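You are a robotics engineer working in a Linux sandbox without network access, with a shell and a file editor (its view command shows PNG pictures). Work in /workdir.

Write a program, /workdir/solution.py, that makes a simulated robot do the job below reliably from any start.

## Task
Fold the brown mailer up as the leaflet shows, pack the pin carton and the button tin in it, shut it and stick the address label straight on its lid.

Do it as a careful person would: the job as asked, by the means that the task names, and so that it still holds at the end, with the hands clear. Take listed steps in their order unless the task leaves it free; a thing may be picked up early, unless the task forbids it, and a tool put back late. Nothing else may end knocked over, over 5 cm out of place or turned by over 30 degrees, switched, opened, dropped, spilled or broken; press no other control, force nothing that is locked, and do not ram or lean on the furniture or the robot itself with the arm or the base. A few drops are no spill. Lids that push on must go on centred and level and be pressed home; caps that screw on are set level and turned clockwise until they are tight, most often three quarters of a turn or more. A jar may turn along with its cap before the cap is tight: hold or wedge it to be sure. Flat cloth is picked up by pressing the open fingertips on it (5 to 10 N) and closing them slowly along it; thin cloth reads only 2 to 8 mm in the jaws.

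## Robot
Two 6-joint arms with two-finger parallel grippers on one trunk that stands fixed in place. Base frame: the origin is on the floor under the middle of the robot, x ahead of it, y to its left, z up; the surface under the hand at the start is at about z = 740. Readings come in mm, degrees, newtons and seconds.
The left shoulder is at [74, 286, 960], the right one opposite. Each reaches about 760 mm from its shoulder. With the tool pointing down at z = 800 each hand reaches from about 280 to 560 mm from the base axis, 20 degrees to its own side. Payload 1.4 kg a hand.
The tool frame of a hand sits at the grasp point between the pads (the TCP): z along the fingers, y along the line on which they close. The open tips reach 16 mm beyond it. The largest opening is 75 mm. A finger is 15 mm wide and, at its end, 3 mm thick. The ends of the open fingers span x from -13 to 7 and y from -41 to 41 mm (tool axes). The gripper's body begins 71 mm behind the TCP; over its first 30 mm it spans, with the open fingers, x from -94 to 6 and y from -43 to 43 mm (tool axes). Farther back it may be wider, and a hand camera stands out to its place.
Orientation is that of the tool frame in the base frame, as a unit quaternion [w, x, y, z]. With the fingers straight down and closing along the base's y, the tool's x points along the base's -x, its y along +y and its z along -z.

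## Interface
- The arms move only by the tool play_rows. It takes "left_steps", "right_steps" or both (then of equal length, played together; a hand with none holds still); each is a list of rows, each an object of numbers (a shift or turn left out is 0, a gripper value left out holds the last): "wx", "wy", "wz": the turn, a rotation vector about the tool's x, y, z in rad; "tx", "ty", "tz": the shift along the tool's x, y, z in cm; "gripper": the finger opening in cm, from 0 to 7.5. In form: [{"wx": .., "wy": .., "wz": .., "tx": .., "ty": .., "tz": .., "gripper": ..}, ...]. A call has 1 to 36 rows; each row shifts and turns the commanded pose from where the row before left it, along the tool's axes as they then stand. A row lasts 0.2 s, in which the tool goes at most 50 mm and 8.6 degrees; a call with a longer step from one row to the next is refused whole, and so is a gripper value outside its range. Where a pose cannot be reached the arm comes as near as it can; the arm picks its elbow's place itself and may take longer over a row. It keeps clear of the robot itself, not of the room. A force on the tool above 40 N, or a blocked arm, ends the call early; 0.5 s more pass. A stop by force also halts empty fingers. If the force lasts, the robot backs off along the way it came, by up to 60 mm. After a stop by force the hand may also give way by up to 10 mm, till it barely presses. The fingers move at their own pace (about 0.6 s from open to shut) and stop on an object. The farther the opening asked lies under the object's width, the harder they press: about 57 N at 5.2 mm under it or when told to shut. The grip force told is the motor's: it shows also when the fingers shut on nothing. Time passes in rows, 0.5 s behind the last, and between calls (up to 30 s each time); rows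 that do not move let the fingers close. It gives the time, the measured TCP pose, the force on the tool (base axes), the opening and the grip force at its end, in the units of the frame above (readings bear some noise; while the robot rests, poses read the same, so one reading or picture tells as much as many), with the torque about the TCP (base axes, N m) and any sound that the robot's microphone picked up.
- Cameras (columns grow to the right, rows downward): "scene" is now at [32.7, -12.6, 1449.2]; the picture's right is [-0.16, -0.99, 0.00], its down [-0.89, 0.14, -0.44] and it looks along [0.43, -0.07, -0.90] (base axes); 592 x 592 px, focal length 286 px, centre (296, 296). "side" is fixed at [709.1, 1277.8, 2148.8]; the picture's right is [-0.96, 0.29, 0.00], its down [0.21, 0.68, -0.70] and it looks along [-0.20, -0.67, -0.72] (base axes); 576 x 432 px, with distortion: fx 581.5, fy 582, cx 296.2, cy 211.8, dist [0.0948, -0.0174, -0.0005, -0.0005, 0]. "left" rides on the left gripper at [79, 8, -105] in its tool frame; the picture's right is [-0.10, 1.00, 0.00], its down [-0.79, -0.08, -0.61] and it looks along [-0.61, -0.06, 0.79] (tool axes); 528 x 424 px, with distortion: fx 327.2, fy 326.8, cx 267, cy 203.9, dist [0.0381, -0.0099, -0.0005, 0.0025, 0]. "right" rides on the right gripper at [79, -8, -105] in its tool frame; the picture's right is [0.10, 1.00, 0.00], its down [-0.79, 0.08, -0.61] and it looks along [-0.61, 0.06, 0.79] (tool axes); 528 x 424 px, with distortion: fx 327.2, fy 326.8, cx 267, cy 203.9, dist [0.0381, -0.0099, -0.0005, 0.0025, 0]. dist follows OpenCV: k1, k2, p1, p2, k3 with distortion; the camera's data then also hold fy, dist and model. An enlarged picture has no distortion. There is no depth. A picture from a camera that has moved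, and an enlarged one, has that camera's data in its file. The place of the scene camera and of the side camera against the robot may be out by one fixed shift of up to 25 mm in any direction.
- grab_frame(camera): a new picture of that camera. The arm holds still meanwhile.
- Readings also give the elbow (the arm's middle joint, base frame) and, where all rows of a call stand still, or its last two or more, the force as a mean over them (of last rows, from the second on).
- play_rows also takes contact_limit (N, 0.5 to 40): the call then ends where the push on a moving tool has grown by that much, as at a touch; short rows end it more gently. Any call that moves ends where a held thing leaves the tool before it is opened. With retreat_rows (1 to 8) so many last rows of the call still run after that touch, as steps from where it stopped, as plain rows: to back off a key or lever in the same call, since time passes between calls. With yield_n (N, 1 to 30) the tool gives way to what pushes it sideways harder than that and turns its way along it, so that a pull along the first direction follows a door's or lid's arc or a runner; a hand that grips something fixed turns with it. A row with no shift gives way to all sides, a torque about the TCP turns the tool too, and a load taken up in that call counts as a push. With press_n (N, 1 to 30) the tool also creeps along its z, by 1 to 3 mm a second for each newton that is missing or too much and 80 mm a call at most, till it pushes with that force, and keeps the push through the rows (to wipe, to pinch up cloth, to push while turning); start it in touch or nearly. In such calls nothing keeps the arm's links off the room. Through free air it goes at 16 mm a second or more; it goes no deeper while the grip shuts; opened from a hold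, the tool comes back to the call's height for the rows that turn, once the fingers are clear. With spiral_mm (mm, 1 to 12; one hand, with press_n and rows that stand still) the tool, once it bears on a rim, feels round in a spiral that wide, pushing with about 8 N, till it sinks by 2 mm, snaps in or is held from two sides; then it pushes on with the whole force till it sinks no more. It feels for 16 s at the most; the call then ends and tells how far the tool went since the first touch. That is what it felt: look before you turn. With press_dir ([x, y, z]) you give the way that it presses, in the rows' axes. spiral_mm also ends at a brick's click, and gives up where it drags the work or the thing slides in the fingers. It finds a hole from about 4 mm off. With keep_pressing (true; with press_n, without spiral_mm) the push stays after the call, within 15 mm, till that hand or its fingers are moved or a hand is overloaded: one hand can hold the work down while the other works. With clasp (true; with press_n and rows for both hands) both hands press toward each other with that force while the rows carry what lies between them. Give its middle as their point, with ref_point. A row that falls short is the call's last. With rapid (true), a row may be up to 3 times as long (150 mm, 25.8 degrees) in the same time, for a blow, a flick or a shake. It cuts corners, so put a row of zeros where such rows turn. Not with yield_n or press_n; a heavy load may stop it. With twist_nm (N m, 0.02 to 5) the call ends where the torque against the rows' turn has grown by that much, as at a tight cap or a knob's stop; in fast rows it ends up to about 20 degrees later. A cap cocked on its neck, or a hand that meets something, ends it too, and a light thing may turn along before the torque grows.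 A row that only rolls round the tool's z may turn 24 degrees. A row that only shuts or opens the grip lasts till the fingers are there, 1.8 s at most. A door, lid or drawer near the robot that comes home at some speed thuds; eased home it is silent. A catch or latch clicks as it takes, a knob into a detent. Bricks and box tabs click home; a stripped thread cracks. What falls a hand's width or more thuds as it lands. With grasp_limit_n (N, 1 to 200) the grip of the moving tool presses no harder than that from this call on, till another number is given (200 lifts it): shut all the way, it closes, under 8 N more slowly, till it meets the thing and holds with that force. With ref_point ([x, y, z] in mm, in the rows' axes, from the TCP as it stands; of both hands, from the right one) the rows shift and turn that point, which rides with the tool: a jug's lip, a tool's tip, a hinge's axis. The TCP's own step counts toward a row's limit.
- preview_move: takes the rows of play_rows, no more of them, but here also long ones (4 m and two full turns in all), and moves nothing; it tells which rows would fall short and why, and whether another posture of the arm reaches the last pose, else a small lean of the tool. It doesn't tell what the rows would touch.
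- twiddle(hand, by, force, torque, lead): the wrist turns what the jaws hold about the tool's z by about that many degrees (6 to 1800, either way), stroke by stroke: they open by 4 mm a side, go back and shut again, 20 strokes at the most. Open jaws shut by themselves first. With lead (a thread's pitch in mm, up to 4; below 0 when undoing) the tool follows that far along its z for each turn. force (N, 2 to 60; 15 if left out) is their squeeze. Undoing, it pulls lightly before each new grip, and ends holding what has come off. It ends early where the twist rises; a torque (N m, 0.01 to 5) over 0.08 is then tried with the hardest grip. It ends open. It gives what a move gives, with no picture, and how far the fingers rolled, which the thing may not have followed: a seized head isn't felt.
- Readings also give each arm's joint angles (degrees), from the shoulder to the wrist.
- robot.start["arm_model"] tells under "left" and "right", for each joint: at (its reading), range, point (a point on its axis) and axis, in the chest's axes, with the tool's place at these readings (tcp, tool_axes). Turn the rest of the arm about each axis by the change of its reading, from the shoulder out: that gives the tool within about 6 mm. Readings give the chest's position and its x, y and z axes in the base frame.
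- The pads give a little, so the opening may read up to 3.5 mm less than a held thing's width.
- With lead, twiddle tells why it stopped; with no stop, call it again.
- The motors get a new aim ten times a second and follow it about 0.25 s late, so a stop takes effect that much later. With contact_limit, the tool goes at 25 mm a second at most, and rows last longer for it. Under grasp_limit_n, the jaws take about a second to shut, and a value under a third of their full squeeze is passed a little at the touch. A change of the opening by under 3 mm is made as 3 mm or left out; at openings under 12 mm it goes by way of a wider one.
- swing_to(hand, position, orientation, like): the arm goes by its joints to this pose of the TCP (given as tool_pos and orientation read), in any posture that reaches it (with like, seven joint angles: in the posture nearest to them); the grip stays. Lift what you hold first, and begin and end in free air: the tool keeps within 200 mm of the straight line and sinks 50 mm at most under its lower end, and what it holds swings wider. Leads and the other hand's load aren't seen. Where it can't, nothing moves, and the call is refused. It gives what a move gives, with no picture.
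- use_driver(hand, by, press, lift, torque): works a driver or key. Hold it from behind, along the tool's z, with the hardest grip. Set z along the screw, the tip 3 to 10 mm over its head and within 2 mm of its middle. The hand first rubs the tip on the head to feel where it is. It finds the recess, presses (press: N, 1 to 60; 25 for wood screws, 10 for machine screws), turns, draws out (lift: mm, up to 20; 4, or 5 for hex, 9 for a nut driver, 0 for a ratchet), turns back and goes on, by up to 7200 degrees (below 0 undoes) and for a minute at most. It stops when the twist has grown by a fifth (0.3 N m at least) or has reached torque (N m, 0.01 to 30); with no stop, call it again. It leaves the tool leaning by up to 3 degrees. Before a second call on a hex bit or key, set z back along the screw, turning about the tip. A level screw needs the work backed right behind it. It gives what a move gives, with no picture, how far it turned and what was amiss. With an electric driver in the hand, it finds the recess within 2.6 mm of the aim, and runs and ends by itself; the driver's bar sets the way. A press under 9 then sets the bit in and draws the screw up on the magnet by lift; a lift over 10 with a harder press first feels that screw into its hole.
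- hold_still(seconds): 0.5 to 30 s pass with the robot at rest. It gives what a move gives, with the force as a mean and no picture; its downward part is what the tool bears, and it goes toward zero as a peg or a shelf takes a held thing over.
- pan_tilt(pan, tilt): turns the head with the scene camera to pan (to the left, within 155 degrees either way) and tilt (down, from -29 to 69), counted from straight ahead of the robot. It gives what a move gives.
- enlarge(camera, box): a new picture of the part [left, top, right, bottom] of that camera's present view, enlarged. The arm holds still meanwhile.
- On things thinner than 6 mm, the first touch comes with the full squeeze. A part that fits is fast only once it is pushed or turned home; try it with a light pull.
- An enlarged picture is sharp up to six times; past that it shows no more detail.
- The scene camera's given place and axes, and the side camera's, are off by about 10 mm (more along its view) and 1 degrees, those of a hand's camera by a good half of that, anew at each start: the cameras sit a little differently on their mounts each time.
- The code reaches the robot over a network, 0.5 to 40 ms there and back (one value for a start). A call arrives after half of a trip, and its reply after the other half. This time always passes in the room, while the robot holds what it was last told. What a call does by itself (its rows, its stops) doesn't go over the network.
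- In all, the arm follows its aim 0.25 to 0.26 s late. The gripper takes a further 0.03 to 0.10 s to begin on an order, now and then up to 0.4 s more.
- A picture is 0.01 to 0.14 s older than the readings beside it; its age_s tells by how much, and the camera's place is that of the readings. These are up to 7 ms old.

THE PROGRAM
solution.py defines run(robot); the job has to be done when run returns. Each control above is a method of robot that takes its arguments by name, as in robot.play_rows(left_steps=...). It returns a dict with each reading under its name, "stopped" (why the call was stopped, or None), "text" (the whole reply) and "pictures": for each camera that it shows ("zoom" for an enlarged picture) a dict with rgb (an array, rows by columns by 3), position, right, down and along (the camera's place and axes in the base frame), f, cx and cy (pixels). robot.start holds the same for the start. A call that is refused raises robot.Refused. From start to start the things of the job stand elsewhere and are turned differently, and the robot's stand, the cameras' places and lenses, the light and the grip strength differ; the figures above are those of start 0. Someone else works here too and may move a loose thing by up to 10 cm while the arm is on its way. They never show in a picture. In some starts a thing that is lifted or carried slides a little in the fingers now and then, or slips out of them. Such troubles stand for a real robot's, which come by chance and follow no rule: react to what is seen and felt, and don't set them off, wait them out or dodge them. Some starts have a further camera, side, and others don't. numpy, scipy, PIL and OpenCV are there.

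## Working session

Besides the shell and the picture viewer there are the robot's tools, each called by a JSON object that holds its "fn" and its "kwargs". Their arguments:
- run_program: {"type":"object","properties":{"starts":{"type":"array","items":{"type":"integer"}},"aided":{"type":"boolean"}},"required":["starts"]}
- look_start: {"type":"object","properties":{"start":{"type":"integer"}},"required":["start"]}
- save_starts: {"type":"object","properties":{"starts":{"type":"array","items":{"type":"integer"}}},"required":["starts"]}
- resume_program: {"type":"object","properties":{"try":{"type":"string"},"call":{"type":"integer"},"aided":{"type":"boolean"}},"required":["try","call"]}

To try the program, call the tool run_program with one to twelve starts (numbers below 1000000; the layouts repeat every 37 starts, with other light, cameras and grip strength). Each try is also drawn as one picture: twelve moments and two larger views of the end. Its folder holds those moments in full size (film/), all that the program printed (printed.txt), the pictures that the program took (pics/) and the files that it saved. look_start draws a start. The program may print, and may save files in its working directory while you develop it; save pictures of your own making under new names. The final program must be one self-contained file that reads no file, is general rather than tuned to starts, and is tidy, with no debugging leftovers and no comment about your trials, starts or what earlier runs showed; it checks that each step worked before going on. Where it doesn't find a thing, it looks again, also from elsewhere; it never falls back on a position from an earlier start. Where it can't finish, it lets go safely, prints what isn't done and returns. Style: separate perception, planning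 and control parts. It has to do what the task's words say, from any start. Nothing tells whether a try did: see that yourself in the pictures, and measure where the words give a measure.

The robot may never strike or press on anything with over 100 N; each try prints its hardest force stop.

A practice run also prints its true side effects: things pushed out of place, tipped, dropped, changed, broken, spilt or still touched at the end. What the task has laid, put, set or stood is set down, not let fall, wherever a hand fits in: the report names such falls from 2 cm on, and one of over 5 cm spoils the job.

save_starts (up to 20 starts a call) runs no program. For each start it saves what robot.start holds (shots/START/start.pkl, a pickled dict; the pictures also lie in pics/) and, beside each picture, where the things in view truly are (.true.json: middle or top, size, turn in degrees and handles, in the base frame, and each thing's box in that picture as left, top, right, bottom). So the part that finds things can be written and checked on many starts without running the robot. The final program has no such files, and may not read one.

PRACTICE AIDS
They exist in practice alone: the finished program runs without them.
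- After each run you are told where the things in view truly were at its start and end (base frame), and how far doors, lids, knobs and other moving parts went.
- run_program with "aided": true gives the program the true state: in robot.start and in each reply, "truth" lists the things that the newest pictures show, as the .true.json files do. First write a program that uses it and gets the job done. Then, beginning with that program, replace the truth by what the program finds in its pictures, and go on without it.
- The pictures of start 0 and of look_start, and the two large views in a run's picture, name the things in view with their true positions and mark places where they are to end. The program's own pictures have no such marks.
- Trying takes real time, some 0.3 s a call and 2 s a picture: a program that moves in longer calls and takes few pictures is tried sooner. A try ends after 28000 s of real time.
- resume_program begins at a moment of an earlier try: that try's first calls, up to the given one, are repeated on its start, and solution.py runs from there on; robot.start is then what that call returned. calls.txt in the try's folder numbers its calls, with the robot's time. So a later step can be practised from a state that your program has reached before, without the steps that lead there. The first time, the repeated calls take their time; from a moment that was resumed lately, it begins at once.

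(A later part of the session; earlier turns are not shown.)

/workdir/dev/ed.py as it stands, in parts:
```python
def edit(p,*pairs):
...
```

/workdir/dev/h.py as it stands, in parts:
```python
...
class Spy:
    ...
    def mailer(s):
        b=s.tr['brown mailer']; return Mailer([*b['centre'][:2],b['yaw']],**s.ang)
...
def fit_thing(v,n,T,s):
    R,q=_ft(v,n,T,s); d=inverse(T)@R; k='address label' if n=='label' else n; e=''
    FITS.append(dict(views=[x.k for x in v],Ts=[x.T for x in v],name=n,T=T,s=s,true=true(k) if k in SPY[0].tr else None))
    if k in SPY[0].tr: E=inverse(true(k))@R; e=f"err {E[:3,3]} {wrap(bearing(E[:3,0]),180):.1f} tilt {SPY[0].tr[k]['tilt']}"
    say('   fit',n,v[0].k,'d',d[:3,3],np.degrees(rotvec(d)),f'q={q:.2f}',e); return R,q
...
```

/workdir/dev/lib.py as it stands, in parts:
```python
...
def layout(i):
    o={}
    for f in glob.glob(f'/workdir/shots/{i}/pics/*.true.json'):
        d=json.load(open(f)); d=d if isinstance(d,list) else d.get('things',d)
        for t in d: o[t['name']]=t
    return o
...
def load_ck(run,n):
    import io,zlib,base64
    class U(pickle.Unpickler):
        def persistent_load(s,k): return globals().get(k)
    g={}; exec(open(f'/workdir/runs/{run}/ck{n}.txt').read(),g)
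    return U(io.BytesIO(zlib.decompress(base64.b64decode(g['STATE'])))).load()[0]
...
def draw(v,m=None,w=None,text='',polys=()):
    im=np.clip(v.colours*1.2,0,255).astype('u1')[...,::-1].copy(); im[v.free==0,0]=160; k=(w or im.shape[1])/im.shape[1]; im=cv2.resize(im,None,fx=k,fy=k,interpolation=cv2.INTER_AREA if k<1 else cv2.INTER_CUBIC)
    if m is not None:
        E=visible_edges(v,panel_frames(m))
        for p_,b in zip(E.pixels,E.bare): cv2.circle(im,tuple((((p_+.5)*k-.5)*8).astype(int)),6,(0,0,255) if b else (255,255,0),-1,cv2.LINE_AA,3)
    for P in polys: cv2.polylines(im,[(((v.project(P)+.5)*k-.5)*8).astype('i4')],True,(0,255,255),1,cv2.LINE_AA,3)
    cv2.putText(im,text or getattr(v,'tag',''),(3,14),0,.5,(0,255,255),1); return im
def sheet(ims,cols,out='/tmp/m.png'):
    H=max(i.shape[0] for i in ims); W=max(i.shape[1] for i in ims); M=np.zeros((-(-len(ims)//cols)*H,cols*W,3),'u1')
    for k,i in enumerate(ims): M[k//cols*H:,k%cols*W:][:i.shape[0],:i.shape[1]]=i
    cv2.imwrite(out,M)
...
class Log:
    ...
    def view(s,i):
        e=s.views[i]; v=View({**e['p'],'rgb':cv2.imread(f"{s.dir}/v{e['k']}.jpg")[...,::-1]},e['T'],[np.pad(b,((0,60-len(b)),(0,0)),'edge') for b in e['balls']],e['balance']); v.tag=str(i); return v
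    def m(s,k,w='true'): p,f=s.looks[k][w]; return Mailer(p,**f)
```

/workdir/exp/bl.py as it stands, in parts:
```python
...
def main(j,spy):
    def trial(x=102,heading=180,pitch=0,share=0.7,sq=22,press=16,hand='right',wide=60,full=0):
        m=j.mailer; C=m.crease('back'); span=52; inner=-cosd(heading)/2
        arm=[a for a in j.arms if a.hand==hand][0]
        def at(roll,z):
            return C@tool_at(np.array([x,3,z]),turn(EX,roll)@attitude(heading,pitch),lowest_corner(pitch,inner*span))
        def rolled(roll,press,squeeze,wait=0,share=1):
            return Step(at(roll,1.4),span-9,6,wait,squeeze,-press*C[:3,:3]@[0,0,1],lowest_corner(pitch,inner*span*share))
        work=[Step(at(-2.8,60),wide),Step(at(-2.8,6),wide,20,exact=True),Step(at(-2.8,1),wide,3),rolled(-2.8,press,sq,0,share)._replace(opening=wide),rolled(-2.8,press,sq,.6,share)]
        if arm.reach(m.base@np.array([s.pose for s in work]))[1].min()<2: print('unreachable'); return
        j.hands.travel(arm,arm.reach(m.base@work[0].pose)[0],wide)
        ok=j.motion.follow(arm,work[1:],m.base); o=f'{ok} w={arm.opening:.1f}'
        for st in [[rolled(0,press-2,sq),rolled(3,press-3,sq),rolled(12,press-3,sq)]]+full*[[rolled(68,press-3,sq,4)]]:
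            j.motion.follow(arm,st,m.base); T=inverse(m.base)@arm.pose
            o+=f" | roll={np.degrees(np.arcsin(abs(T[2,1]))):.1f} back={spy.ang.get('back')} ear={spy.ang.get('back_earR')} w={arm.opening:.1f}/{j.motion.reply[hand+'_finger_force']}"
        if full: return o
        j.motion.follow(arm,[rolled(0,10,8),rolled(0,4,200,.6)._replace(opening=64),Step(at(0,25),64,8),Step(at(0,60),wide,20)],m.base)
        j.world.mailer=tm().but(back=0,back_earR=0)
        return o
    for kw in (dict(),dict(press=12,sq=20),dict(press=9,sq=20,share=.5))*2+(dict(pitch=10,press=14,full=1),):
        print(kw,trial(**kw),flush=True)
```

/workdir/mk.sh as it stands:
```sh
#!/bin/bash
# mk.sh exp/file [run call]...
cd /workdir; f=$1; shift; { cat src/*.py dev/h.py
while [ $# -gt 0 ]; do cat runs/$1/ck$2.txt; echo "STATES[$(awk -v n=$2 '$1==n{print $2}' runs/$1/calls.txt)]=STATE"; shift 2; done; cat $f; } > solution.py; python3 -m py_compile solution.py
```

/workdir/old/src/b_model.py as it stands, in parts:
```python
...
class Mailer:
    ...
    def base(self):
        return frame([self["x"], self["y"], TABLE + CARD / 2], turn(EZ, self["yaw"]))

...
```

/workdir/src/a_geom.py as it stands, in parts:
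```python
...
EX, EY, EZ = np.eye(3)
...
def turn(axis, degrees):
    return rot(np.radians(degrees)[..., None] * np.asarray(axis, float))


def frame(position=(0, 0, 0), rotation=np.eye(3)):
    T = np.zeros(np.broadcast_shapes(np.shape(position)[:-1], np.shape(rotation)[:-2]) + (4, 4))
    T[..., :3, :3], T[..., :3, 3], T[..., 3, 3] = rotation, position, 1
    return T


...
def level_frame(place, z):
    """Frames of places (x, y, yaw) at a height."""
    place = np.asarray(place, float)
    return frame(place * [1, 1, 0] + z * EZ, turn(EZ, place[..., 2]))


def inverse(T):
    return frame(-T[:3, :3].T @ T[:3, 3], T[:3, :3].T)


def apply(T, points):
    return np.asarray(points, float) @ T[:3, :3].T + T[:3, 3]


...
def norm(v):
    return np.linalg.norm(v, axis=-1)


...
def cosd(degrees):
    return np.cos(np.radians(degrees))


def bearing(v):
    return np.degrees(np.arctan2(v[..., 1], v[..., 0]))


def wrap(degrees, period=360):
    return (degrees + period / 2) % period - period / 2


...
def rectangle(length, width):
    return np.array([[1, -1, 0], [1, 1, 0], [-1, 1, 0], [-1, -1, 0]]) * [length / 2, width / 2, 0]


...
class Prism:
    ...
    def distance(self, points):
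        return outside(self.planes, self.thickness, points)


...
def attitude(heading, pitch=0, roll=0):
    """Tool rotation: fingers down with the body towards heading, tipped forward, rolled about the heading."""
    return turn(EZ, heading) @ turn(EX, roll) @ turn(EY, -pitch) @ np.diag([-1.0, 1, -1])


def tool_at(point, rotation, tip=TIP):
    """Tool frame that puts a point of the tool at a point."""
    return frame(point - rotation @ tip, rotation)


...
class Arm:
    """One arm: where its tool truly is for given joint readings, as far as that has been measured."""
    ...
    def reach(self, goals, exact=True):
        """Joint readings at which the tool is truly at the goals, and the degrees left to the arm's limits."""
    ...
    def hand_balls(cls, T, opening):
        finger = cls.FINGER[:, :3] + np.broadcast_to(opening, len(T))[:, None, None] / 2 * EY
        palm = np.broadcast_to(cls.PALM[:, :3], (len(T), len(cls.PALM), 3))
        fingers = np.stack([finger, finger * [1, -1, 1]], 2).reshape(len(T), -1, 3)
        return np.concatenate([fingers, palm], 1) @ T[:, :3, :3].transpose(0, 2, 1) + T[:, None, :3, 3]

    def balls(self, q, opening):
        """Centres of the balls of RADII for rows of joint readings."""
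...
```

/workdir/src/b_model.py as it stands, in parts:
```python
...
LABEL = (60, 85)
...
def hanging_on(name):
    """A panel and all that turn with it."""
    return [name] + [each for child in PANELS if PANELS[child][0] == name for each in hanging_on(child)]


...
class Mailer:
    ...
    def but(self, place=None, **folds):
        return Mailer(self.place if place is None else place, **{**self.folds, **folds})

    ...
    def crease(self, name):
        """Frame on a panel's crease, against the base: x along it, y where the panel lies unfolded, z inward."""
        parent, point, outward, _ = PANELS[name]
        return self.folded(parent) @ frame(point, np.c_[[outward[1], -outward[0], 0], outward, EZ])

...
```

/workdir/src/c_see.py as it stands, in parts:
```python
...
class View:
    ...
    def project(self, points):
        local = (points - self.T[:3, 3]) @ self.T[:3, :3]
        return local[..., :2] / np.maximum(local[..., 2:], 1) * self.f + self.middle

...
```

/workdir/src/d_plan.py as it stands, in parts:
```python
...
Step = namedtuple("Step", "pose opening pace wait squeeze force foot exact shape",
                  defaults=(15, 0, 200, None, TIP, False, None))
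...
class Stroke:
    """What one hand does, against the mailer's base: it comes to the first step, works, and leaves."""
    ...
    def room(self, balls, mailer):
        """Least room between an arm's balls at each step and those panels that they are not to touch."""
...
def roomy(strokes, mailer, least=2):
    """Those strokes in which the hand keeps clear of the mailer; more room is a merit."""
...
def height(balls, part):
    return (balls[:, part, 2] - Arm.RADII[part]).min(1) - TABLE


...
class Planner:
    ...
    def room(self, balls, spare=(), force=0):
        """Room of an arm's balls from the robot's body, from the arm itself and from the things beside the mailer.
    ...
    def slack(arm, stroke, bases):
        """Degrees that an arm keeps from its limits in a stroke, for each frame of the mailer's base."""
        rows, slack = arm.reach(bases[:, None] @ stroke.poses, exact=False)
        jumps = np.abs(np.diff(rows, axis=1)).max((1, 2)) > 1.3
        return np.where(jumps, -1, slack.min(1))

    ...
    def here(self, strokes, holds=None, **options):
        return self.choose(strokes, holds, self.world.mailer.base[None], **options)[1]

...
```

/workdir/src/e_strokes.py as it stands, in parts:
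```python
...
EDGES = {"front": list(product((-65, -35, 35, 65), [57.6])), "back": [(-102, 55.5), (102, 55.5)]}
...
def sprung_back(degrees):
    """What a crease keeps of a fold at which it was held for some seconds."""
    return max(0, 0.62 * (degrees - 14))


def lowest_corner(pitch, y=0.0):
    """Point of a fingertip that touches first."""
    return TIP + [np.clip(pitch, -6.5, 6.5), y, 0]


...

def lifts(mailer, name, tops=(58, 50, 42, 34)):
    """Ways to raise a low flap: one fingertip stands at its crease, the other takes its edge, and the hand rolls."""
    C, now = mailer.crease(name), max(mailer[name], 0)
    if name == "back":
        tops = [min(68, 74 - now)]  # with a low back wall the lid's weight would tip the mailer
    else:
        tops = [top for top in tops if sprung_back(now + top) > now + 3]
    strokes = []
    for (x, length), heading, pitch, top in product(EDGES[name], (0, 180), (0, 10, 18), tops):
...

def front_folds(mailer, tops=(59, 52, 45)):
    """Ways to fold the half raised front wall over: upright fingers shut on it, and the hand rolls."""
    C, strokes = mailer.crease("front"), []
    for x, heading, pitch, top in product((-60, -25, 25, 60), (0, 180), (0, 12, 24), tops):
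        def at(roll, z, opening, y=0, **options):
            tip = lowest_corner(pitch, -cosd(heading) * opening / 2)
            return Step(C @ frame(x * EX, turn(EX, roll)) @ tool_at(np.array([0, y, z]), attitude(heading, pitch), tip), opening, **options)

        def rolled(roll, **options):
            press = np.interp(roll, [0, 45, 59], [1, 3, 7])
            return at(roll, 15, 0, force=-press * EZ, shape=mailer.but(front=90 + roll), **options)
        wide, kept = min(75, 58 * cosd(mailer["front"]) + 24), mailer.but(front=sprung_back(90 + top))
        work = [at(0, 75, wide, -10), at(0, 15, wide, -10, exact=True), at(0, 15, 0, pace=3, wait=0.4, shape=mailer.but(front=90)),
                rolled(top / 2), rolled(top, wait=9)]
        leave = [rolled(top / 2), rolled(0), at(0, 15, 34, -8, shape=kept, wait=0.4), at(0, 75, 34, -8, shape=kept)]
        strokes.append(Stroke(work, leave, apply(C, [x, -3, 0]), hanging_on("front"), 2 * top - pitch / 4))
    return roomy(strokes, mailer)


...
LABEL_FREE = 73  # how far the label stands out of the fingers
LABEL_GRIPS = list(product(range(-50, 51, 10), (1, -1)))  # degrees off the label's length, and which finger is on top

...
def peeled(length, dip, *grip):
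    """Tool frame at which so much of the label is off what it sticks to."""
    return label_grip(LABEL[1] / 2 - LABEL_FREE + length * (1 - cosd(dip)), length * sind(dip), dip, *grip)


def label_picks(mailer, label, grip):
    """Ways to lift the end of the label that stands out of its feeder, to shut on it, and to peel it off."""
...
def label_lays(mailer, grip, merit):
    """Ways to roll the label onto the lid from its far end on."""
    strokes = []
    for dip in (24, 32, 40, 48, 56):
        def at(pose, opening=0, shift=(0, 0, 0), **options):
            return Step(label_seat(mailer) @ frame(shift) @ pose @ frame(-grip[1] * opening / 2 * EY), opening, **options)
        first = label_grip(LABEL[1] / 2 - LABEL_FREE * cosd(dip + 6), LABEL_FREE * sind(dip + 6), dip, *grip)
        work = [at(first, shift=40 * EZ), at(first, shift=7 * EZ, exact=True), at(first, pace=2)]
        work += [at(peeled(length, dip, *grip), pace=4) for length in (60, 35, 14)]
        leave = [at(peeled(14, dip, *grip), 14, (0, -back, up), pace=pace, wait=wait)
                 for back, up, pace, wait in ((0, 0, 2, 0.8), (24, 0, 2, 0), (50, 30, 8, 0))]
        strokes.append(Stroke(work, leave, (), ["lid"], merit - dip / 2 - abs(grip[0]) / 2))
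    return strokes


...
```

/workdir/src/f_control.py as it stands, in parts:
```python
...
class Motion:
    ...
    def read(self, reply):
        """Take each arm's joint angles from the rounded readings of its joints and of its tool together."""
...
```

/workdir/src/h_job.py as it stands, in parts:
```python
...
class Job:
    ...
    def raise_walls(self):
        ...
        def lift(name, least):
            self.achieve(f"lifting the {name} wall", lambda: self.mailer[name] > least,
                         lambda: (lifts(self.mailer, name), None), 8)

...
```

{"fn": "resume_program", "kwargs": {"try": "143_start50", "call": 131, "aided": true}}

```text
start 50: the program ran to its end; ended at 479 s after 76 calls; force stops 0; side effects: pc box right back ear is still touched; picture: runs/150_start50/film.png
truly, at the start (base frame, mm): brown mailer middle [267.0, 110.0, 741.0], turned -70.0 degrees; pin carton middle [402.0, 407.0, 748.0], turned -98.0 degrees; brown mailer inside top [271.0, 111.0, 743.0], turned -70.0 degrees; button tin middle [505.0, 366.0, 748.0], turned -120.0 degrees; address label middle [431.0, -155.0, 815.0], turned -101.0 degrees; brown mailer right outer wall middle [310.0, -5.0, 741.0], turned to -0.0 degrees (shut 90.0, open 0.0); brown mailer right front ear middle [230.0, -25.0, 741.0], turned to -0.0 degrees (shut 90.0, open 0.0); brown mailer right wall top middle [321.0, -36.0, 741.0], turned to 0.0 degrees (shut 90.0, open 0.0); brown mailer left back ear middle [305.0, 244.0, 741.0], turned to 0.0 degrees (shut 90.0, open 0.0); brown mailer left lid wing middle [386.0, 263.0, 741.0], turned to 0.0 degrees (shut 90.0, open 0.0); brown mailer right inner wall middle [332.0, -66.0, 741.0], turned to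 0.0 degrees (shut 90.0, open 0.0); brown mailer right back ear middle [383.0, 31.0, 741.0], turned to 0.0 degrees (shut 90.0, open 0.0); brown mailer front wall middle [190.0, 81.0, 741.0], turned to 0.0 degrees (shut 90.0, open 0.0); brown mailer left wall top middle [214.0, 255.0, 741.0], turned to 0.0 degrees (shut 90.0, open 0.0); brown mailer left inner wall middle [203.0, 285.0, 741.0], turned to 0.0 degrees (shut 90.0, open 0.0); brown mailer left outer wall middle [225.0, 225.0, 741.0], turned to -0.0 degrees (shut 90.0, open 0.0)
truly, at the end (base frame, mm): brown mailer middle [346.0, 105.0, 742.0], turned -106.0 degrees; pin carton middle [402.0, 407.0, 748.0], turned -98.0 degrees; brown mailer inside top [350.0, 104.0, 743.0], turned -106.0 degrees; button tin middle [505.0, 366.0, 748.0], turned -120.0 degrees; address label middle [431.0, -155.0, 815.0], turned -101.0 degrees; brown mailer right back ear middle [393.0, -27.0, 741.0], turned to -0.0 degrees (shut 90.0, open 0.0); brown mailer right outer wall middle [312.0, -13.0, 742.0], turned to 0.0 degrees (shut 90.0, open 0.0); brown mailer right wall top middle [303.0, -44.0, 742.0], turned to 0.2 degrees (shut 90.0, open 0.0); brown mailer back wall middle [426.0, 82.0, 742.0], turned to 0.0 degrees (shut 90.0, open 0.0); brown mailer right inner wall middle [295.0, -75.0, 742.0], turned to 0.1 degrees (shut 90.0, open 0.0); brown mailer right lid wing middle [476.0, -40.0, 742.0], turned to 0.8 degrees (shut 90.0, open 0.0); brown mailer right front ear middle [236.0, 18.0, 742.0], turned to 0.1 degrees (shut 90.0, open 0.0); brown mailer lid middle [504.0, 59.0, 742.0], turned to -0.0 degrees (shut 90.0, open 0.0); brown mailer front wall middle [267.0, 128.0, 742.0], turned to 0.1 degrees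 (shut 90.0, open 0.0); label feeder middle [471.0, -162.0, 777.0], turned -101.0 degrees; brown mailer tuck flap middle [579.0, 38.0, 742.0], turned to 0.2 degrees (shut 90.0, open 0.0)
truly, parts that move: brown mailer right outer wall turns from 90 (shut) to 0 (open) degrees: -0 at the start, -0 to 0.1 on the way, 0 at the end; brown mailer right front ear turns from 90 (shut) to 0 (open) degrees: -0 at the start, -0 to 0.1 on the way, 0.1 at the end; brown mailer right wall top turns from 90 (shut) to 0 (open) degrees: 0 at the start, -0.1 to 0.2 on the way, 0.2 at the end; brown mailer left back ear turns from 90 (shut) to 0 (open) degrees: 0 at the start, 0 to 0 on the way, 0 at the end; brown mailer left lid wing turns from 90 (shut) to 0 (open) degrees: 0 at the start, 0 to 0 on the way, 0 at the end; brown mailer right inner wall turns from 90 (shut) to 0 (open) degrees: 0 at the start, 0 to 0.1 on the way, 0.1 at the end; brown mailer right back ear turns from 90 (shut) to 0 (open) degrees: 0 at the start, -1.2 to 1.9 on the way, -0 at the end; brown mailer front wall turns from 90 (shut) to 0 (open) degrees: 0 at the start, 0 to 0.1 on the way, 0.1 at the end
{} True w=49.7 | roll=11.6 back=14.1 ear=-1.2 w=49.7/18.7
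{'press': 12, 'sq': 20} True w=51.1 | roll=11.2 back=13.1 ear=1.9 w=51.1/16.3
{'press': 9, 'sq': 20, 'share': 0.5} True w=43.8 | roll=12.0 back=0.1 ear=-0.0 w=43.0/0.0
{} True w=53.5 | roll=11.6 back=13.1 ear=-0.9 w=50.8/18.3
{'press': 12, 'sq': 20} True w=51.1 | roll=11.6 back=13.2 ear=-0.9 w=50.8/16.0
{'press': 9, 'sq': 20, 'share': 0.5} True w=44.1 | roll=11.8 back=0.0 ear=-0.0 w=43.0/0.2
{'pitch': 10, 'press': 14, 'full': 1} True w=44.8 | roll=12.1 back=0.0 ear=-0.0 w=43.0/0.2 | roll=66.5 back=0.0 ear=-0.0 w=42.3/0.0
real 176 cpu 2
```

```bash
cd /workdir && python3 - <<'E'
s=open('exp/bl.py').read()
s=s[:s.index("    for kw in")]+"""    for kw in (dict(pitch=10,x=110,press=17),dict(pitch=18,x=110,press=17))*2+(dict(press=17,x=104),dict(press=17,full=1),):
        print(kw,trial(**kw),flush=True)
"""
open('exp/bl.py','w').write(s)
E
./mk.sh exp/bl.py 143_start50 131
```

```text
(no output)
```

{"fn": "resume_program", "kwargs": {"try": "143_start50", "call": 131, "aided": true}}

```text
start 50: the program ran to its end; ended at 441 s after 63 calls; force stops 0; side effects: pc box right side is still touched; picture: runs/151_start50/film.png
truly, at the start (base frame, mm): brown mailer middle [267.0, 110.0, 741.0], turned -70.0 degrees; pin carton middle [402.0, 407.0, 748.0], turned -98.0 degrees; brown mailer inside top [271.0, 111.0, 743.0], turned -70.0 degrees; button tin middle [505.0, 366.0, 748.0], turned -120.0 degrees; address label middle [431.0, -155.0, 815.0], turned -101.0 degrees; brown mailer right outer wall middle [310.0, -5.0, 741.0], turned to -0.0 degrees (shut 90.0, open 0.0); brown mailer right front ear middle [230.0, -25.0, 741.0], turned to -0.0 degrees (shut 90.0, open 0.0); brown mailer right wall top middle [321.0, -36.0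, 741.0], turned to 0.0 degrees (shut 90.0, open 0.0); brown mailer left back ear middle [305.0, 244.0, 741.0], turned to 0.0 degrees (shut 90.0, open 0.0); brown mailer left lid wing middle [386.0, 263.0, 741.0], turned to 0.0 degrees (shut 90.0, open 0.0); brown mailer right inner wall middle [332.0, -66.0, 741.0], turned to 0.0 degrees (shut 90.0, open 0.0); brown mailer right back ear middle [383.0, 31.0, 741.0], turned to 0.0 degrees (shut 90.0, open 0.0); brown mailer front wall middle [190.0, 81.0, 741.0], turned to 0.0 degrees (shut 90.0, open 0.0); brown mailer left wall top middle [214.0, 255.0, 741.0], turned to 0.0 degrees (shut 90.0, open 0.0); brown mailer left inner wall middle [203.0, 285.0, 741.0], turned to 0.0 degrees (shut 90.0, open 0.0); brown mailer left outer wall middle [225.0, 225.0, 741.0], turned to -0.0 degrees (shut 90.0, open 0.0)
truly, at the end (base frame, mm): brown mailer middle [349.0, 97.0, 742.0], turned -103.0 degrees; pin carton middle [402.0, 407.0, 748.0], turned -98.0 degrees; brown mailer inside top [353.0, 96.0, 743.0], turned -103.0 degrees; button tin middle [505.0, 366.0, 748.0], turned -120.0 degrees; address label middle [431.0, -155.0, 815.0], turned -101.0 degrees; brown mailer right back ear middle [402.0, -32.0, 751.0], turned to -0.3 degrees (shut 90.0, open 0.0); brown mailer right outer wall middle [322.0, -23.0, 742.0], turned to -0.0 degrees (shut 90.0, open 0.0); brown mailer right wall top middle [315.0, -54.0, 742.0], turned to 1.1 degrees (shut 90.0, open 0.0); brown mailer right inner wall middle [308.0, -85.0, 742.0], turned to 0.1 degrees (shut 90.0, open 0.0); brown mailer back wall middle [428.0, 79.0, 752.0], turned to 21.5 degrees (shut 90.0, open 0.0); brown mailer right lid wing middle [480.0, -38.0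, 782.0], turned to 1.1 degrees (shut 90.0, open 0.0); brown mailer right front ear middle [245.0, 4.0, 742.0], turned to 0.6 degrees (shut 90.0, open 0.0); brown mailer lid middle [502.0, 62.0, 781.0], turned to -0.8 degrees (shut 90.0, open 0.0); brown mailer front wall middle [268.0, 115.0, 742.0], turned to 0.4 degrees (shut 90.0, open 0.0); label feeder middle [471.0, -162.0, 777.0], turned -101.0 degrees; brown mailer tuck flap middle [573.0, 47.0, 808.0], turned to 0.2 degrees (shut 90.0, open 0.0)
truly, parts that move: brown mailer right outer wall turns from 90 (shut) to 0 (open) degrees: -0 at the start, -3.2 to 3.2 on the way, -0 at the end; brown mailer right front ear turns from 90 (shut) to 0 (open) degrees: -0 at the start, -0 to 0.6 on the way, 0.6 at the end; brown mailer right wall top turns from 90 (shut) to 0 (open) degrees: 0 at the start, -0.1 to 2.4 on the way, 1.1 at the end; brown mailer left back ear turns from 90 (shut) to 0 (open) degrees: 0 at the start, 0 to 0 on the way, 0 at the end; brown mailer left lid wing turns from 90 (shut) to 0 (open) degrees: 0 at the start, 0 to 0 on the way, 0 at the end; brown mailer right inner wall turns from 90 (shut) to 0 (open) degrees: 0 at the start, 0 to 0.3 on the way, 0.1 at the end; brown mailer right back ear turns from 90 (shut) to 0 (open) degrees: 0 at the start, -0.9 to 6.3 on the way, -0.3 at the end; brown mailer front wall turns from 90 (shut) to 0 (open) degrees: 0 at the start, 0 to 0.4 on the way, 0.4 at the end
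{'pitch': 10, 'x': 110, 'press': 17} True w=43.8 | roll=12.3 back=0.0 ear=-0.0 w=41.6/0.1
{'pitch': 18, 'x': 110, 'press': 17} True w=50.0 | roll=11.8 back=13.4 ear=-0.9 w=49.7/18.0
{'pitch': 10, 'x': 110, 'press': 17} False w=60.2 | roll=3.0 back=0.0 ear=-0.1 w=43.0/0.0
{'pitch': 18, 'x': 110, 'press': 17} True w=44.1 | roll=11.8 back=0.0 ear=-0.0 w=42.3/0.2
{'press': 17, 'x': 104} True w=47.2 | roll=11.9 back=-0.0 ear=-0.0 w=43.0/0.1
{'press': 17, 'full': 1} True w=50.8 | roll=11.0 back=12.6 ear=-0.9 w=50.8/18.6 | roll=66.3 back=21.5 ear=-0.3 w=40.9/0.1
real 124 cpu 1
```

```bash
cd /workdir && cat dev/ed.py && python3 - <<'E'
exec(open('dev/ed.py').read())
edit('e',('def lifts(mailer, name, tops','def front_folds','''def lifts(mailer, name, attempt=0):
    """Ways to raise a low flap: one fingertip stands at its crease, the other takes its edge, and the hand rolls.

    The flat back wall slips off easily, so at every other attempt a harder squeeze takes its ear by both edges.
    """
    C, now = mailer.crease(name), max(mailer[name], 0)
    slippery = name == "back" and now < 3
    pivot, firm, light = (3, 24, 24) if slippery and attempt % 2 == 0 else (-3, 14, 8)
    if name == "back":
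        tops = [min(68, 74 - now)]  # with a low back wall the lid's weight would tip the mailer
    else:
        tops = [top for top in (58, 50, 42, 34) if sprung_back(now + top) > now + 3]
    strokes = []
    for (x, length), heading, pitch, top in product(EDGES[name], (0, 180), [0] if slippery and attempt > 3 else (0, 10, 18), tops):
        span, inner = length * cosd(now) - 1 - pivot, -cosd(heading) / 2
        if name == "back" and x * inner > 0:
            x += np.sign(x) * max(0.6 * now, min(pitch, 6))  # a finger widens upward, and must not meet the lid

        def at(roll, z, opening, back=0):
            R = turn(EX, roll) @ attitude(heading, pitch)
            return C @ tool_at(np.array([x, pivot - back, z]), R, lowest_corner(pitch, inner * opening))

        def rolled(roll, press, squeeze, wait=0, share=1):
            return Step(at(roll, 1.4, span), span - 12, 6, wait, squeeze, -press * C[:3, :3] @ [0, 0.1 * (pivot < 0), 1],
                        lowest_corner(pitch, inner * span * share), shape=mailer.but(**{name: now + roll + 3}))
        wide, loose, kept = span + 10, min(75, span + 16), mailer.but(**{name: sprung_back(now + top + 4)})
        press = 19 - pivot / 3
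        work = [Step(at(-2.8, 60, wide, 4), wide), Step(at(-2.8, 6, wide, 4), wide, 20, exact=True),
                Step(at(-2.8, 1, wide, 4), wide, 3), rolled(-2.8, press, firm, 0, 0.7)._replace(opening=wide),
                rolled(-2.8, press, firm, 0.6, 0.7), rolled(0, 18, firm), rolled(3, 17, firm), rolled(min(top - 5, 28), 17, firm),
                rolled((top + min(top, 28)) / 2, 17, light), rolled(top, 16, light, 7)]
        rest = max(0, kept[name] - now - 3)
        leave = [rolled(rest, 12, 8), rolled(rest, 4, 200, 0.6)._replace(opening=loose, pose=at(rest, 1.4, loose)),
                 Step(at(rest, 25, loose), loose, 8, shape=kept), Step(at(0, 75, loose), loose, 20, shape=kept)]
        if name == "back":  # a pat on the side wall, in case the mailer has tipped onto its lid
            leave += [Step(at(0, z, 0, 40), 0, pace, shape=kept) for z, pace in ((70, 20), (0, 9), (10, 4), (70, 20))]
        strokes.append(Stroke(work, leave, apply(C, [x, -3, 0]), hanging_on(name), top - pitch * (2 if slippery else 0.5)))
    return roomy(strokes, mailer)


'''))
edit('h',('lifts(self.mailer, name), None), 8)','lifts(self.mailer, name, self.tried), None), 8)'))
E
grep -n "lifts(" src/*.py; sed -n '/^def lifts/,/^def front_folds/p' src/e_strokes.py | tail -5
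```

```text
def edit(p,*pairs):
    import glob
    p=p if '/' in p else glob.glob('/workdir/src/'+p+'*')[0]
    s=open(p).read()
    for x in pairs:
        if len(x)==2:
            assert x[0] in s,(p,x[0]); s=s.replace(*x)
        else:
            a=s.index(x[0]); b=s.index(x[1],a) if x[1] else len(s); s=s[:a]+x[2]+s[b:]
    open(p,'w').write(s)
src/e_strokes.py:136:def lifts(mailer, name, attempt=0):
src/e_strokes.py:290:def side_lifts(mailer, letter):
src/h_job.py:95:                         lambda: (lifts(self.mailer, name, self.tried), None), 8)
src/h_job.py:127:                return side_lifts(self.mailer, letter)
        strokes.append(Stroke(work, leave, apply(C, [x, -3, 0]), hanging_on(name), top - pitch * (2 if slippery else 0.5)))
    return roomy(strokes, mailer)


def front_folds(mailer, tops=(59, 52, 45)):
```

```bash
cd /workdir && cat > /tmp/f.py <<'E'
exec(open('dev/lib.py').read())
ims=[]
for d in sorted(glob.glob('runs/14[03]_start*')):
    try: L=Log(d[5:])
    except Exception as e: continue
    F=[f for f in getattr(L,'fits',[]) if f['name']=='label' and f['s'][0]==6]
    for f in F[:1]+F[-1:][:len(F)-1]:
        V=[L.view(k) for k in f['views']]
        for v,T in zip(V,f['Ts']): v.T=T
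        R,q=fit_thing(V,'label',f['T'],f['s'])
        def yaw(T): return round(wrap(bearing(T[:3,0])-bearing(f['true'][:3,0]),180),1)
        def yawy(T): return round(wrap(bearing(T[:3,1])-bearing(f['true'][:3,1]),180),1)
        print(d[5:],'prior',yaw(f['T']),yawy(f['T']),'fit',yaw(R),yawy(R),'xz',round(np.degrees(np.arcsin(R[2,0])),1),'dip',round(np.degrees(np.arcsin(-f['T'][2,1]))),round(np.degrees(np.arcsin(-R[2,1]))),'each',[yaw(fit_thing([v],'label',f['T'],f['s'])[0]) for v in V],round(q,2))
        if f is F[0] and d[5:8]=='143' and len(ims)<12:
            for v in V:
                P=apply(R,rectangle(*LABEL)); im=draw(v,polys=[P]); p=v.project(P); c=p.mean(0); r=np.ptp(p,axis=0).max()*.7
                M=np.array([[150/r,0,150-c[0]*150/r],[0,150/r,150-c[1]*150/r]]); ims.append(cv2.warpAffine(im,M,(300,300)))
sheet(ims,6)
E
python3 /tmp/f.py
```

```text
140_start32 prior 1.0 1.1 fit 5.4 8.6 xz -4.0 dip 37 39 each [1.0, 5.1, 1.6] 0.94
140_start32 prior 1.2 -0.3 fit 3.9 4.7 xz -1.0 dip 37 40 each [1.2, 0.3, -1.4] 0.94
140_start35 prior 0.4 0.7 fit 2.9 4.8 xz -2.2 dip 37 42 each [0.3, 5.5, 5.6] 0.97
140_start35 prior 1.5 0.5 fit 4.0 4.6 xz -0.7 dip 38 41 each [0.6, 1.1, 6.2] 0.96
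140_start36 prior 0.7 0.7 fit 1.2 2.9 xz -1.5 dip 45 48 each [-0.4, 2.6, -0.0] 0.96
140_start40 prior 1.4 1.1 fit 1.3 -0.0 xz 1.5 dip 38 41 each [0.5, 7.2, 7.3] 0.98
140_start40 prior 1.3 1.8 fit 3.2 3.7 xz -0.6 dip 38 42 each [0.2, 4.4, 6.9] 0.97
140_start59 prior -0.3 -0.3 fit -0.3 -1.0 xz 1.1 dip 29 35 each [-0.5, 0.3, 0.2] 0.98
140_start68 prior 0.4 0.5 fit 0.2 0.2 xz -0.1 dip 29 34 each [0.2, 0.4, 5.0] 0.98
140_start71 prior 1.0 0.9 fit 0.9 0.7 xz 0.3 dip 37 42 each [1.2, 0.6, 1.0] 0.97
140_start71 prior 0.6 1.0 fit -0.1 -1.1 xz 1.0 dip 37 43 each [0.8, 0.7, 0.6] 0.97
143_start39 prior 1.4 1.7 fit 5.8 9.2 xz -4.2 dip 36 39 each [0.4, 0.6, 7.3] 0.96
143_start39 prior 1.4 -0.9 fit 3.7 2.9 xz 1.0 dip 36 41 each [0.7, 0.3, 6.5] 0.96
143_start42 prior -0.7 -0.7 fit 0.1 0.6 xz -0.5 dip 36 42 each [-0.3, 3.2, 1.1] 0.97
143_start42 prior -1.1 -2.5 fit 0.4 -0.5 xz 1.0 dip 36 41 each [-0.2, 1.6, 1.4] 0.97
143_start43 prior 0.3 0.9 fit 2.7 5.1 xz -2.7 dip 37 41 each [0.3, 0.9, 2.7] 0.95
143_start43 prior 0.6 0.1 fit 1.5 1.5 xz -0.0 dip 37 42 each [0.6, 2.2, 0.4] 0.95
143_start44 prior 1.3 1.5 fit 4.5 8.0 xz -3.2 dip 44 47 each [1.3, 4.1, 6.0] 0.95
143_start44 prior 1.0 -3.1 fit 4.7 3.7 xz 0.9 dip 44 47 each [1.0, 3.4, 5.7] 0.95
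143_start46 prior -0.2 -0.7 fit 1.6 3.4 xz -1.9 dip 38 43 each [5.3, -0.2, 4.6] 0.95
143_start46 prior 0.3 -1.6 fit 0.9 0.1 xz 0.9 dip 38 42 each [-1.3, 0.3, 5.2] 0.95
143_start47 prior 0.7 0.7 fit 6.8 9.5 xz -3.1 dip 37 41 each [0.4, 5.4, 5.9] 0.95
143_start47 prior -0.2 -1.3 fit 5.7 7.1 xz -1.6 dip 37 41 each [-0.3, 5.3, 5.9] 0.92
143_start48 prior 1.3 1.2 fit -0.4 -1.9 xz 2.1 dip 29 36 each [0.7, 0.7, 0.5] 0.96
143_start48 prior 1.9 2.5 fit 0.5 0.0 xz 0.7 dip 30 36 each [1.3, 0.7, 1.7] 0.96
143_start49 prior 0.2 0.3 fit 1.0 1.1 xz -0.1 dip 37 41 each [0.3, 6.3, 2.9] 0.97
143_start74 prior 0.5 0.4 fit 1.9 0.7 xz 1.7 dip 30 34 each [0.1, 0.6, 5.6] 0.92
143_start74 prior 1.1 0.8 fit 2.8 2.9 xz -0.2 dip 29 34 each [1.6, 0.8, 5.4] 0.96
143_start78 prior 1.3 1.4 fit 3.3 10.0 xz -6.2 dip 44 47 each [1.3, 5.5, 0.7] 0.75
143_start78 prior 1.4 -2.9 fit 4.6 6.2 xz -1.4 dip 44 48 each [1.4, 2.9, 4.7] 0.8
```

View /tmp/m.png

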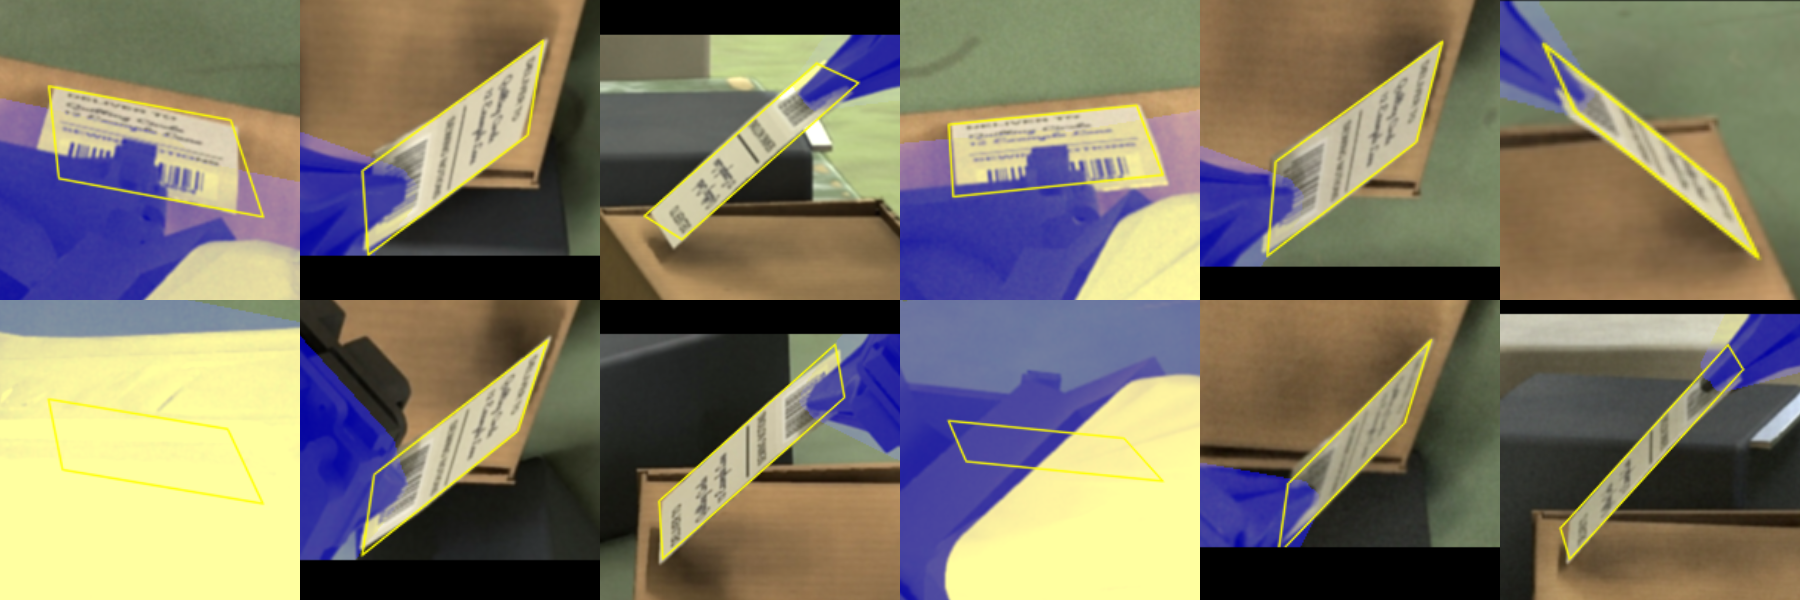

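```bash
cd /workdir && ls runs/143_start82 | grep ck | sort -V | tail -4 | tr '\n' ' '; cat > /tmp/g.py <<'E'
exec(open('dev/lib.py').read())
n=sorted(int(f.split('ck')[-1][:-4]) for f in glob.glob('runs/143_start82/ck*'))[-1]
P=load_ck('143_start82',n)['planner']; W=P.world; m=W.mailer; arm=P.arms[1]; print(m.place,W.label[:3,3],bearing(W.label[:3,0]))
def why(st,base,spare=()):
    sl=P.slack(arm,st,base[None])[0]; B=arm.balls(arm.reach(base@st.poses,exact=False)[0],st.openings)
    return sl,P.room(B,spare).min(),height(B,Arm.BEHIND_FINGERS).min(),st.room(apply(inverse(base),B),m)
for flip in (1,-1):
  for sw in range(-90,121,10):
    o=[why(s,m.base,['feeder']) for s in label_picks(m,W.label,(sw,flip))]
    fe=[ (W.things['feeder'].distance(Arm.hand_balls(s.poses,s.openings))-Arm.RADII[:50])[:,34:].min() for s in label_picks(m,W.label,(sw,flip))]
    lay=[s.room(Arm.hand_balls(s.poses,s.openings),m) for s in label_lays(m,(sw,flip),0)]
    pl=level_frame(np.array(list(product(range(340,560,40),range(-160,161,40),range(-180,180,10)))),741.4)
    ok=np.max([P.slack(arm,s,pl) for s in label_lays(m,(sw,flip),0)],0)>4
    if max(x[0] for x in o)>0: print(sw,flip,' '.join(f'{a:.0f}/{b:.0f}' for a,b,_,_ in o),'feeder',np.round(fe),'layroom',np.round(lay),ok.sum())
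E
python3 /tmp/g.py; sed -n '/^BODY/,/^$/p' src/a_geom.py; grep -n -B3 "^BODY" src/a_geom.py
```

```text
ck894.txt ck927.txt ck951.txt ck963.txt [432.1 -20.2 -91.7] [ 224.5 -344.2  815. ] -67.79652214050293
-90 1 8/-59 7/-55 4/-54 1/-57 -1/-62 feeder [575. 539. 507. 484. 470.] layroom [-14. -14. -15. -15. -14.] 145
-80 1 17/-91 18/-91 16/-89 14/-88 13/-88 feeder [568. 527. 492. 468. 452.] layroom [-15. -15. -15. -15. -15.] 197
-70 1 25/-82 27/-79 28/-77 26/-75 24/-74 feeder [562. 518. 480. 453. 436.] layroom [-14. -15. -15. -14. -13.] 276
-60 1 21/-79 18/-75 18/-82 19/-87 19/-88 feeder [557. 511. 470. 442. 424.] layroom [-15. -15. -15. -15. -15.] 340
-50 1 13/-84 10/-86 9/-78 9/-63 10/-56 feeder [554. 505. 463. 434. 415.] layroom [-15. -15. -15. -15. -13.] 389
-40 1 7/-85 2/-83 0/-57 -0/-57 1/-54 feeder [553. 503. 460. 430. 411.] layroom [-12. -11.  -8.  -4.  -0.] 424
-30 1 2/-81 -4/-73 -8/-58 -8/-54 -6/-54 feeder [554. 505. 462. 432. 413.] layroom [-7. -2.  2.  4.  5.] 457
-10 1 1/-81 -12/-63 -1/-68 -1/-78 -34/-82 feeder [548. 503. 463. 435. 417.] layroom [-1.  1.  3.  5.  7.] 523
0 1 9/-60 -19/-54 -1/-52 -1/-60 -61/-55 feeder [545. 498. 456. 427. 409.] layroom [-1.  2.  4.  5.  7.] 555
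10 1 6/-58 -18/-50 -55/-37 -1/-32 -1/-35 feeder [544. 496. 454. 425. 406.] layroom [-1.  1.  3.  5.  7.] 586
20 1 5/-49 -16/-47 -44/-33 -1/-28 -1/-21 feeder [545. 499. 456. 427. 408.] layroom [-1.  1.  2.  4.  6.] 616
30 1 5/-36 -14/-35 -37/-31 -58/-23 -1/-19 feeder [544. 503. 464. 435. 416.] layroom [-2.  0.  2.  4.  6.] 632
40 1 5/-22 -12/-23 -32/-22 -49/-19 -1/-13 feeder [546. 504. 470. 447. 430.] layroom [-2. -0.  2.  3.  5.] 636
-90 -1 5/-84 -7/-84 -19/-71 -29/-68 -37/-72 feeder [557. 523. 495. 478. 470.] layroom [-12. -12. -12. -12. -12.] 206
-80 -1 3/-82 -12/-75 -28/-83 -42/-87 -53/-87 feeder [551. 515. 485. 465. 456.] layroom [-14. -11.  -7.  -8.  -3.] 471
-70 -1 2/-84 -16/-84 -38/-82 -59/-68 -1/-59 feeder [547. 509. 476. 455. 444.] layroom [-8. -3.  1.  3.  4.] 616
-60 -1 4/-85 -18/-86 -55/-65 -1/-64 -1/-63 feeder [544. 504. 470. 448. 436.] layroom [-4. -0.  2.  3.  5.] 666
-50 -1 3/-82 -11/-74 -1/-65 -1/-70 -1/-69 feeder [543. 502. 467. 441. 423.] layroom [-1.  0.  2.  3.  5.] 661
-30 -1 2/-75 -3/-54 -8/-62 -6/-72 -7/-73 feeder [544. 496. 454. 425. 406.] layroom [-2.  0.  2.  4.  6.] 633
-20 -1 10/-56 2/-51 -3/-43 -2/-54 0/-48 feeder [544. 496. 453. 424. 405.] layroom [-1.  1.  2.  4.  6.] 600
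-10 -1 17/-42 10/-41 6/-44 6/-57 7/-48 feeder [547. 500. 458. 428. 410.] layroom [-1.  1.  3.  5.  7.] 581
0 -1 25/-31 19/-59 15/-60 15/-76 15/-64 feeder [554. 507. 466. 438. 420.] layroom [-1.  2.  4.  5.  7.] 552
10 -1 22/-27 28/-58 25/-51 24/-56 25/-48 feeder [556. 509. 467. 439. 420.] layroom [-1.  1.  3.  5.  7.] 514
20 -1 15/-24 23/-34 28/-31 28/-28 26/-23 feeder [554. 505. 462. 433. 413.] layroom [-1.  1.  2.  4.  6.] 482
30 -1 8/-16 15/-6 20/-9 20/-5 18/-4 feeder [555. 505. 462. 432. 413.] layroom [-8. -4.  1.  4.  5.] 453
40 -1 1/2 7/3 11/-2 11/3 10/2 feeder [559. 510. 467. 437. 418.] layroom [-7. -5. -3. -0.  2.] 423
50 -1 -6/8 -1/8 2/9 2/9 1/8 feeder [565. 518. 476. 448. 429.] layroom [-10.  -8.  -7.  -5.  -3.] 381
BODY = [Prism(frame([40, 0, 819]), rectangle(244, 800), 86), Prism(frame([-40, 0, 1200]), rectangle(100, 90), 700)]
TIP = np.array([0, 0, 16.0])

170-LOW, HIGH = np.radians([[-148, -88, 2, -88, 2, -118], [173, 118, 175, 88, 178, 118]])
171-SHOULDER = np.array([60, -300, 960.0])
172-UPPER_ARM, FOREARM, CRANK = 264.0, np.hypot(245, 60), np.arctan2(60, 245)
173:BODY = [Prism(frame([40, 0, 819]), rectangle(244, 800), 86), Prism(frame([-40, 0, 1200]), rectangle(100, 90), 700)]
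```

```bash
cd /workdir && python3 - <<'E'
exec(open('dev/ed.py').read())
edit('e',('range(-50, 51, 10), (1, -1)','range(-55, 56, 5), (1, -1)'),
('''    for dip in (24, 32, 40, 48, 56):
        def at(pose, opening=0''','''    for dip, rest in product((24, 32, 40, 48, 56), (14, 28)):
        def at(pose, opening=0'''),
('for length in (60, 35, 14)]','for length in (60, 40, rest)]'),
('at(peeled(14, dip, *grip), 14,','at(peeled(rest, dip, *grip), 14,'),
('merit - dip / 2 - abs(grip[0]) / 2))','merit - dip / 2 - abs(grip[0]) / 2 - rest))'))
E
grep -h "address label err" runs/1[34]?_start*/trace.txt >/dev/null; for d in runs/1[234]?_start*; do s=${d##*start}; l=$(grep -m1 "address label err" $d/trace.txt 2>/dev/null| sed 's/.*at //'); echo "$((s%37)) $s $l"; done | sort -n -u -k1,1 -k2,2 | awk '{printf "%s; ",$0}' | tr -s ' ' | sed 's/ 815\.//g; s/\.//g'
cat > /tmp/g.py <<'E'
exec(open('dev/lib.py').read())
P=load_ck('143_start82',963)['planner']; W=P.world; m=W.mailer; arm=P.arms[1]
print()
for i in range(37):
    t=layout(i).get('address label')
    if not t: print(i,'?'); continue
    c=np.array(t['centre'][:2]); r=norm(c-[60,-300])
    if c[0]>290 and r<480: continue
    o=[]
    for d in ((0,0,0),(-20,0,0),(20,0,0),(0,-20,0),(0,20,0),(-14,14,0),(0,0,-3),(0,0,3)):
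        W.label=level_frame(np.r_[c,t['yaw']]+d,815); W.things['feeder']=W.things['feeder'].at(W.label@frame([0,28,-37.5]))
        o.append('/'.join(str(sum(bool(P.here(label_picks(m,W.label,g),spare=['feeder'],arms=[arm],margin=mg)) for g in LABEL_GRIPS)) for mg in (0,-6)))
    print(i,c,t['yaw'],*o)
E
time python3 /tmp/g.py
```

```text
0 0 [ 281 -442]; 0 37 [ 281 -442]; 0 74 [ 281 -442]; 1 1 [ 573 -229]; 1 38 [ 574 -229]; 2 2 [ 383 -157]; 2 39 [ 383 -157]; 3 3 [ 389 -448]; 3 40 [ 389 -448]; 4 4 [ 296 -378]; 4 41 [257 -41]; 4 78 [ 296 -378]; 5 5 [ 394 -360]; 5 42 [ 394 -360]; 6 6 [ 457 -309]; 6 43 [ 457 -309]; 7 7 [ 405 -220]; 7 44 [ 405 -221]; 8 8 ; 8 45 [ 230 -342]; 8 82 [ 230 -343]; 9 9 [ 517 -120]; 9 46 [ 518 -120]; 10 10 ; 10 47 [ 348 -554]; 11 11 [ 502 -245]; 11 48 [ 502 -245]; 12 12 [ 453 -275]; 12 49 [ 452 -275]; 13 13 [ 423 -156]; 13 50 [ 423 -156]; 14 14 ; 15 15 [ 355 -235]; 16 16 [ 274 -242]; 16 53 [ 274 -242]; 17 17 [ 466 -229]; 19 19 [ 341 -269]; 20 20 [ 401 -276]; 21 21 [ 608 -225]; 22 22 [ 364 -281]; 22 59 [ 364 -282]; 23 23 [ 541 -299]; 24 24 [ 376 -488]; 25 25 [ 480 -231]; 26 26 [ 473 -155]; 27 27 [ 356 -356]; 28 28 [ 612 -340]; 29 29 [ 325 -137]; 30 30 [ 565 -379]; 31 31 [ 354 -212]; 31 68 [ 355 -212]; 32 32 [ 339 -326]; 33 33 [ 496 -199]; 34 34 [ 311 -381]; 34 71 [ 311 -381]; 35 35 [ 525 -278]; 36 36 [ 332 -316]; 
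0 [ 279. -444.] -59.0 8/10 8/10 10/10 9/10 8/9 8/10 9/9 9/9
1 [ 576. -236.] -57.0 31/31 31/32 31/31 32/32 30/30 32/32 32/33 30/31
8 [ 226. -337.] -67.0 2/4 0/0 5/6 3/4 1/3 0/0 1/3 2/5
9 [ 513. -124.] -119.0 14/16 15/17 19/21 21/22 13/13 15/15 13/13 17/18
16 [ 281. -242.] -76.0 11/14 3/6 23/26 11/12 11/18 5/10 10/13 11/12
21 [ 611. -226.] -78.0 43/43 40/40 43/43 42/43 43/43 42/43 43/43 41/41
28 [ 608. -337.] -78.0 38/38 37/38 37/37 36/36 38/38 38/38 38/39 36/36
30 [ 559. -379.] -115.0 38/38 37/38 38/38 39/39 37/37 37/37 37/37 39/40
real	0m35.593s
user	0m35.654s
sys	0m0.091s
```

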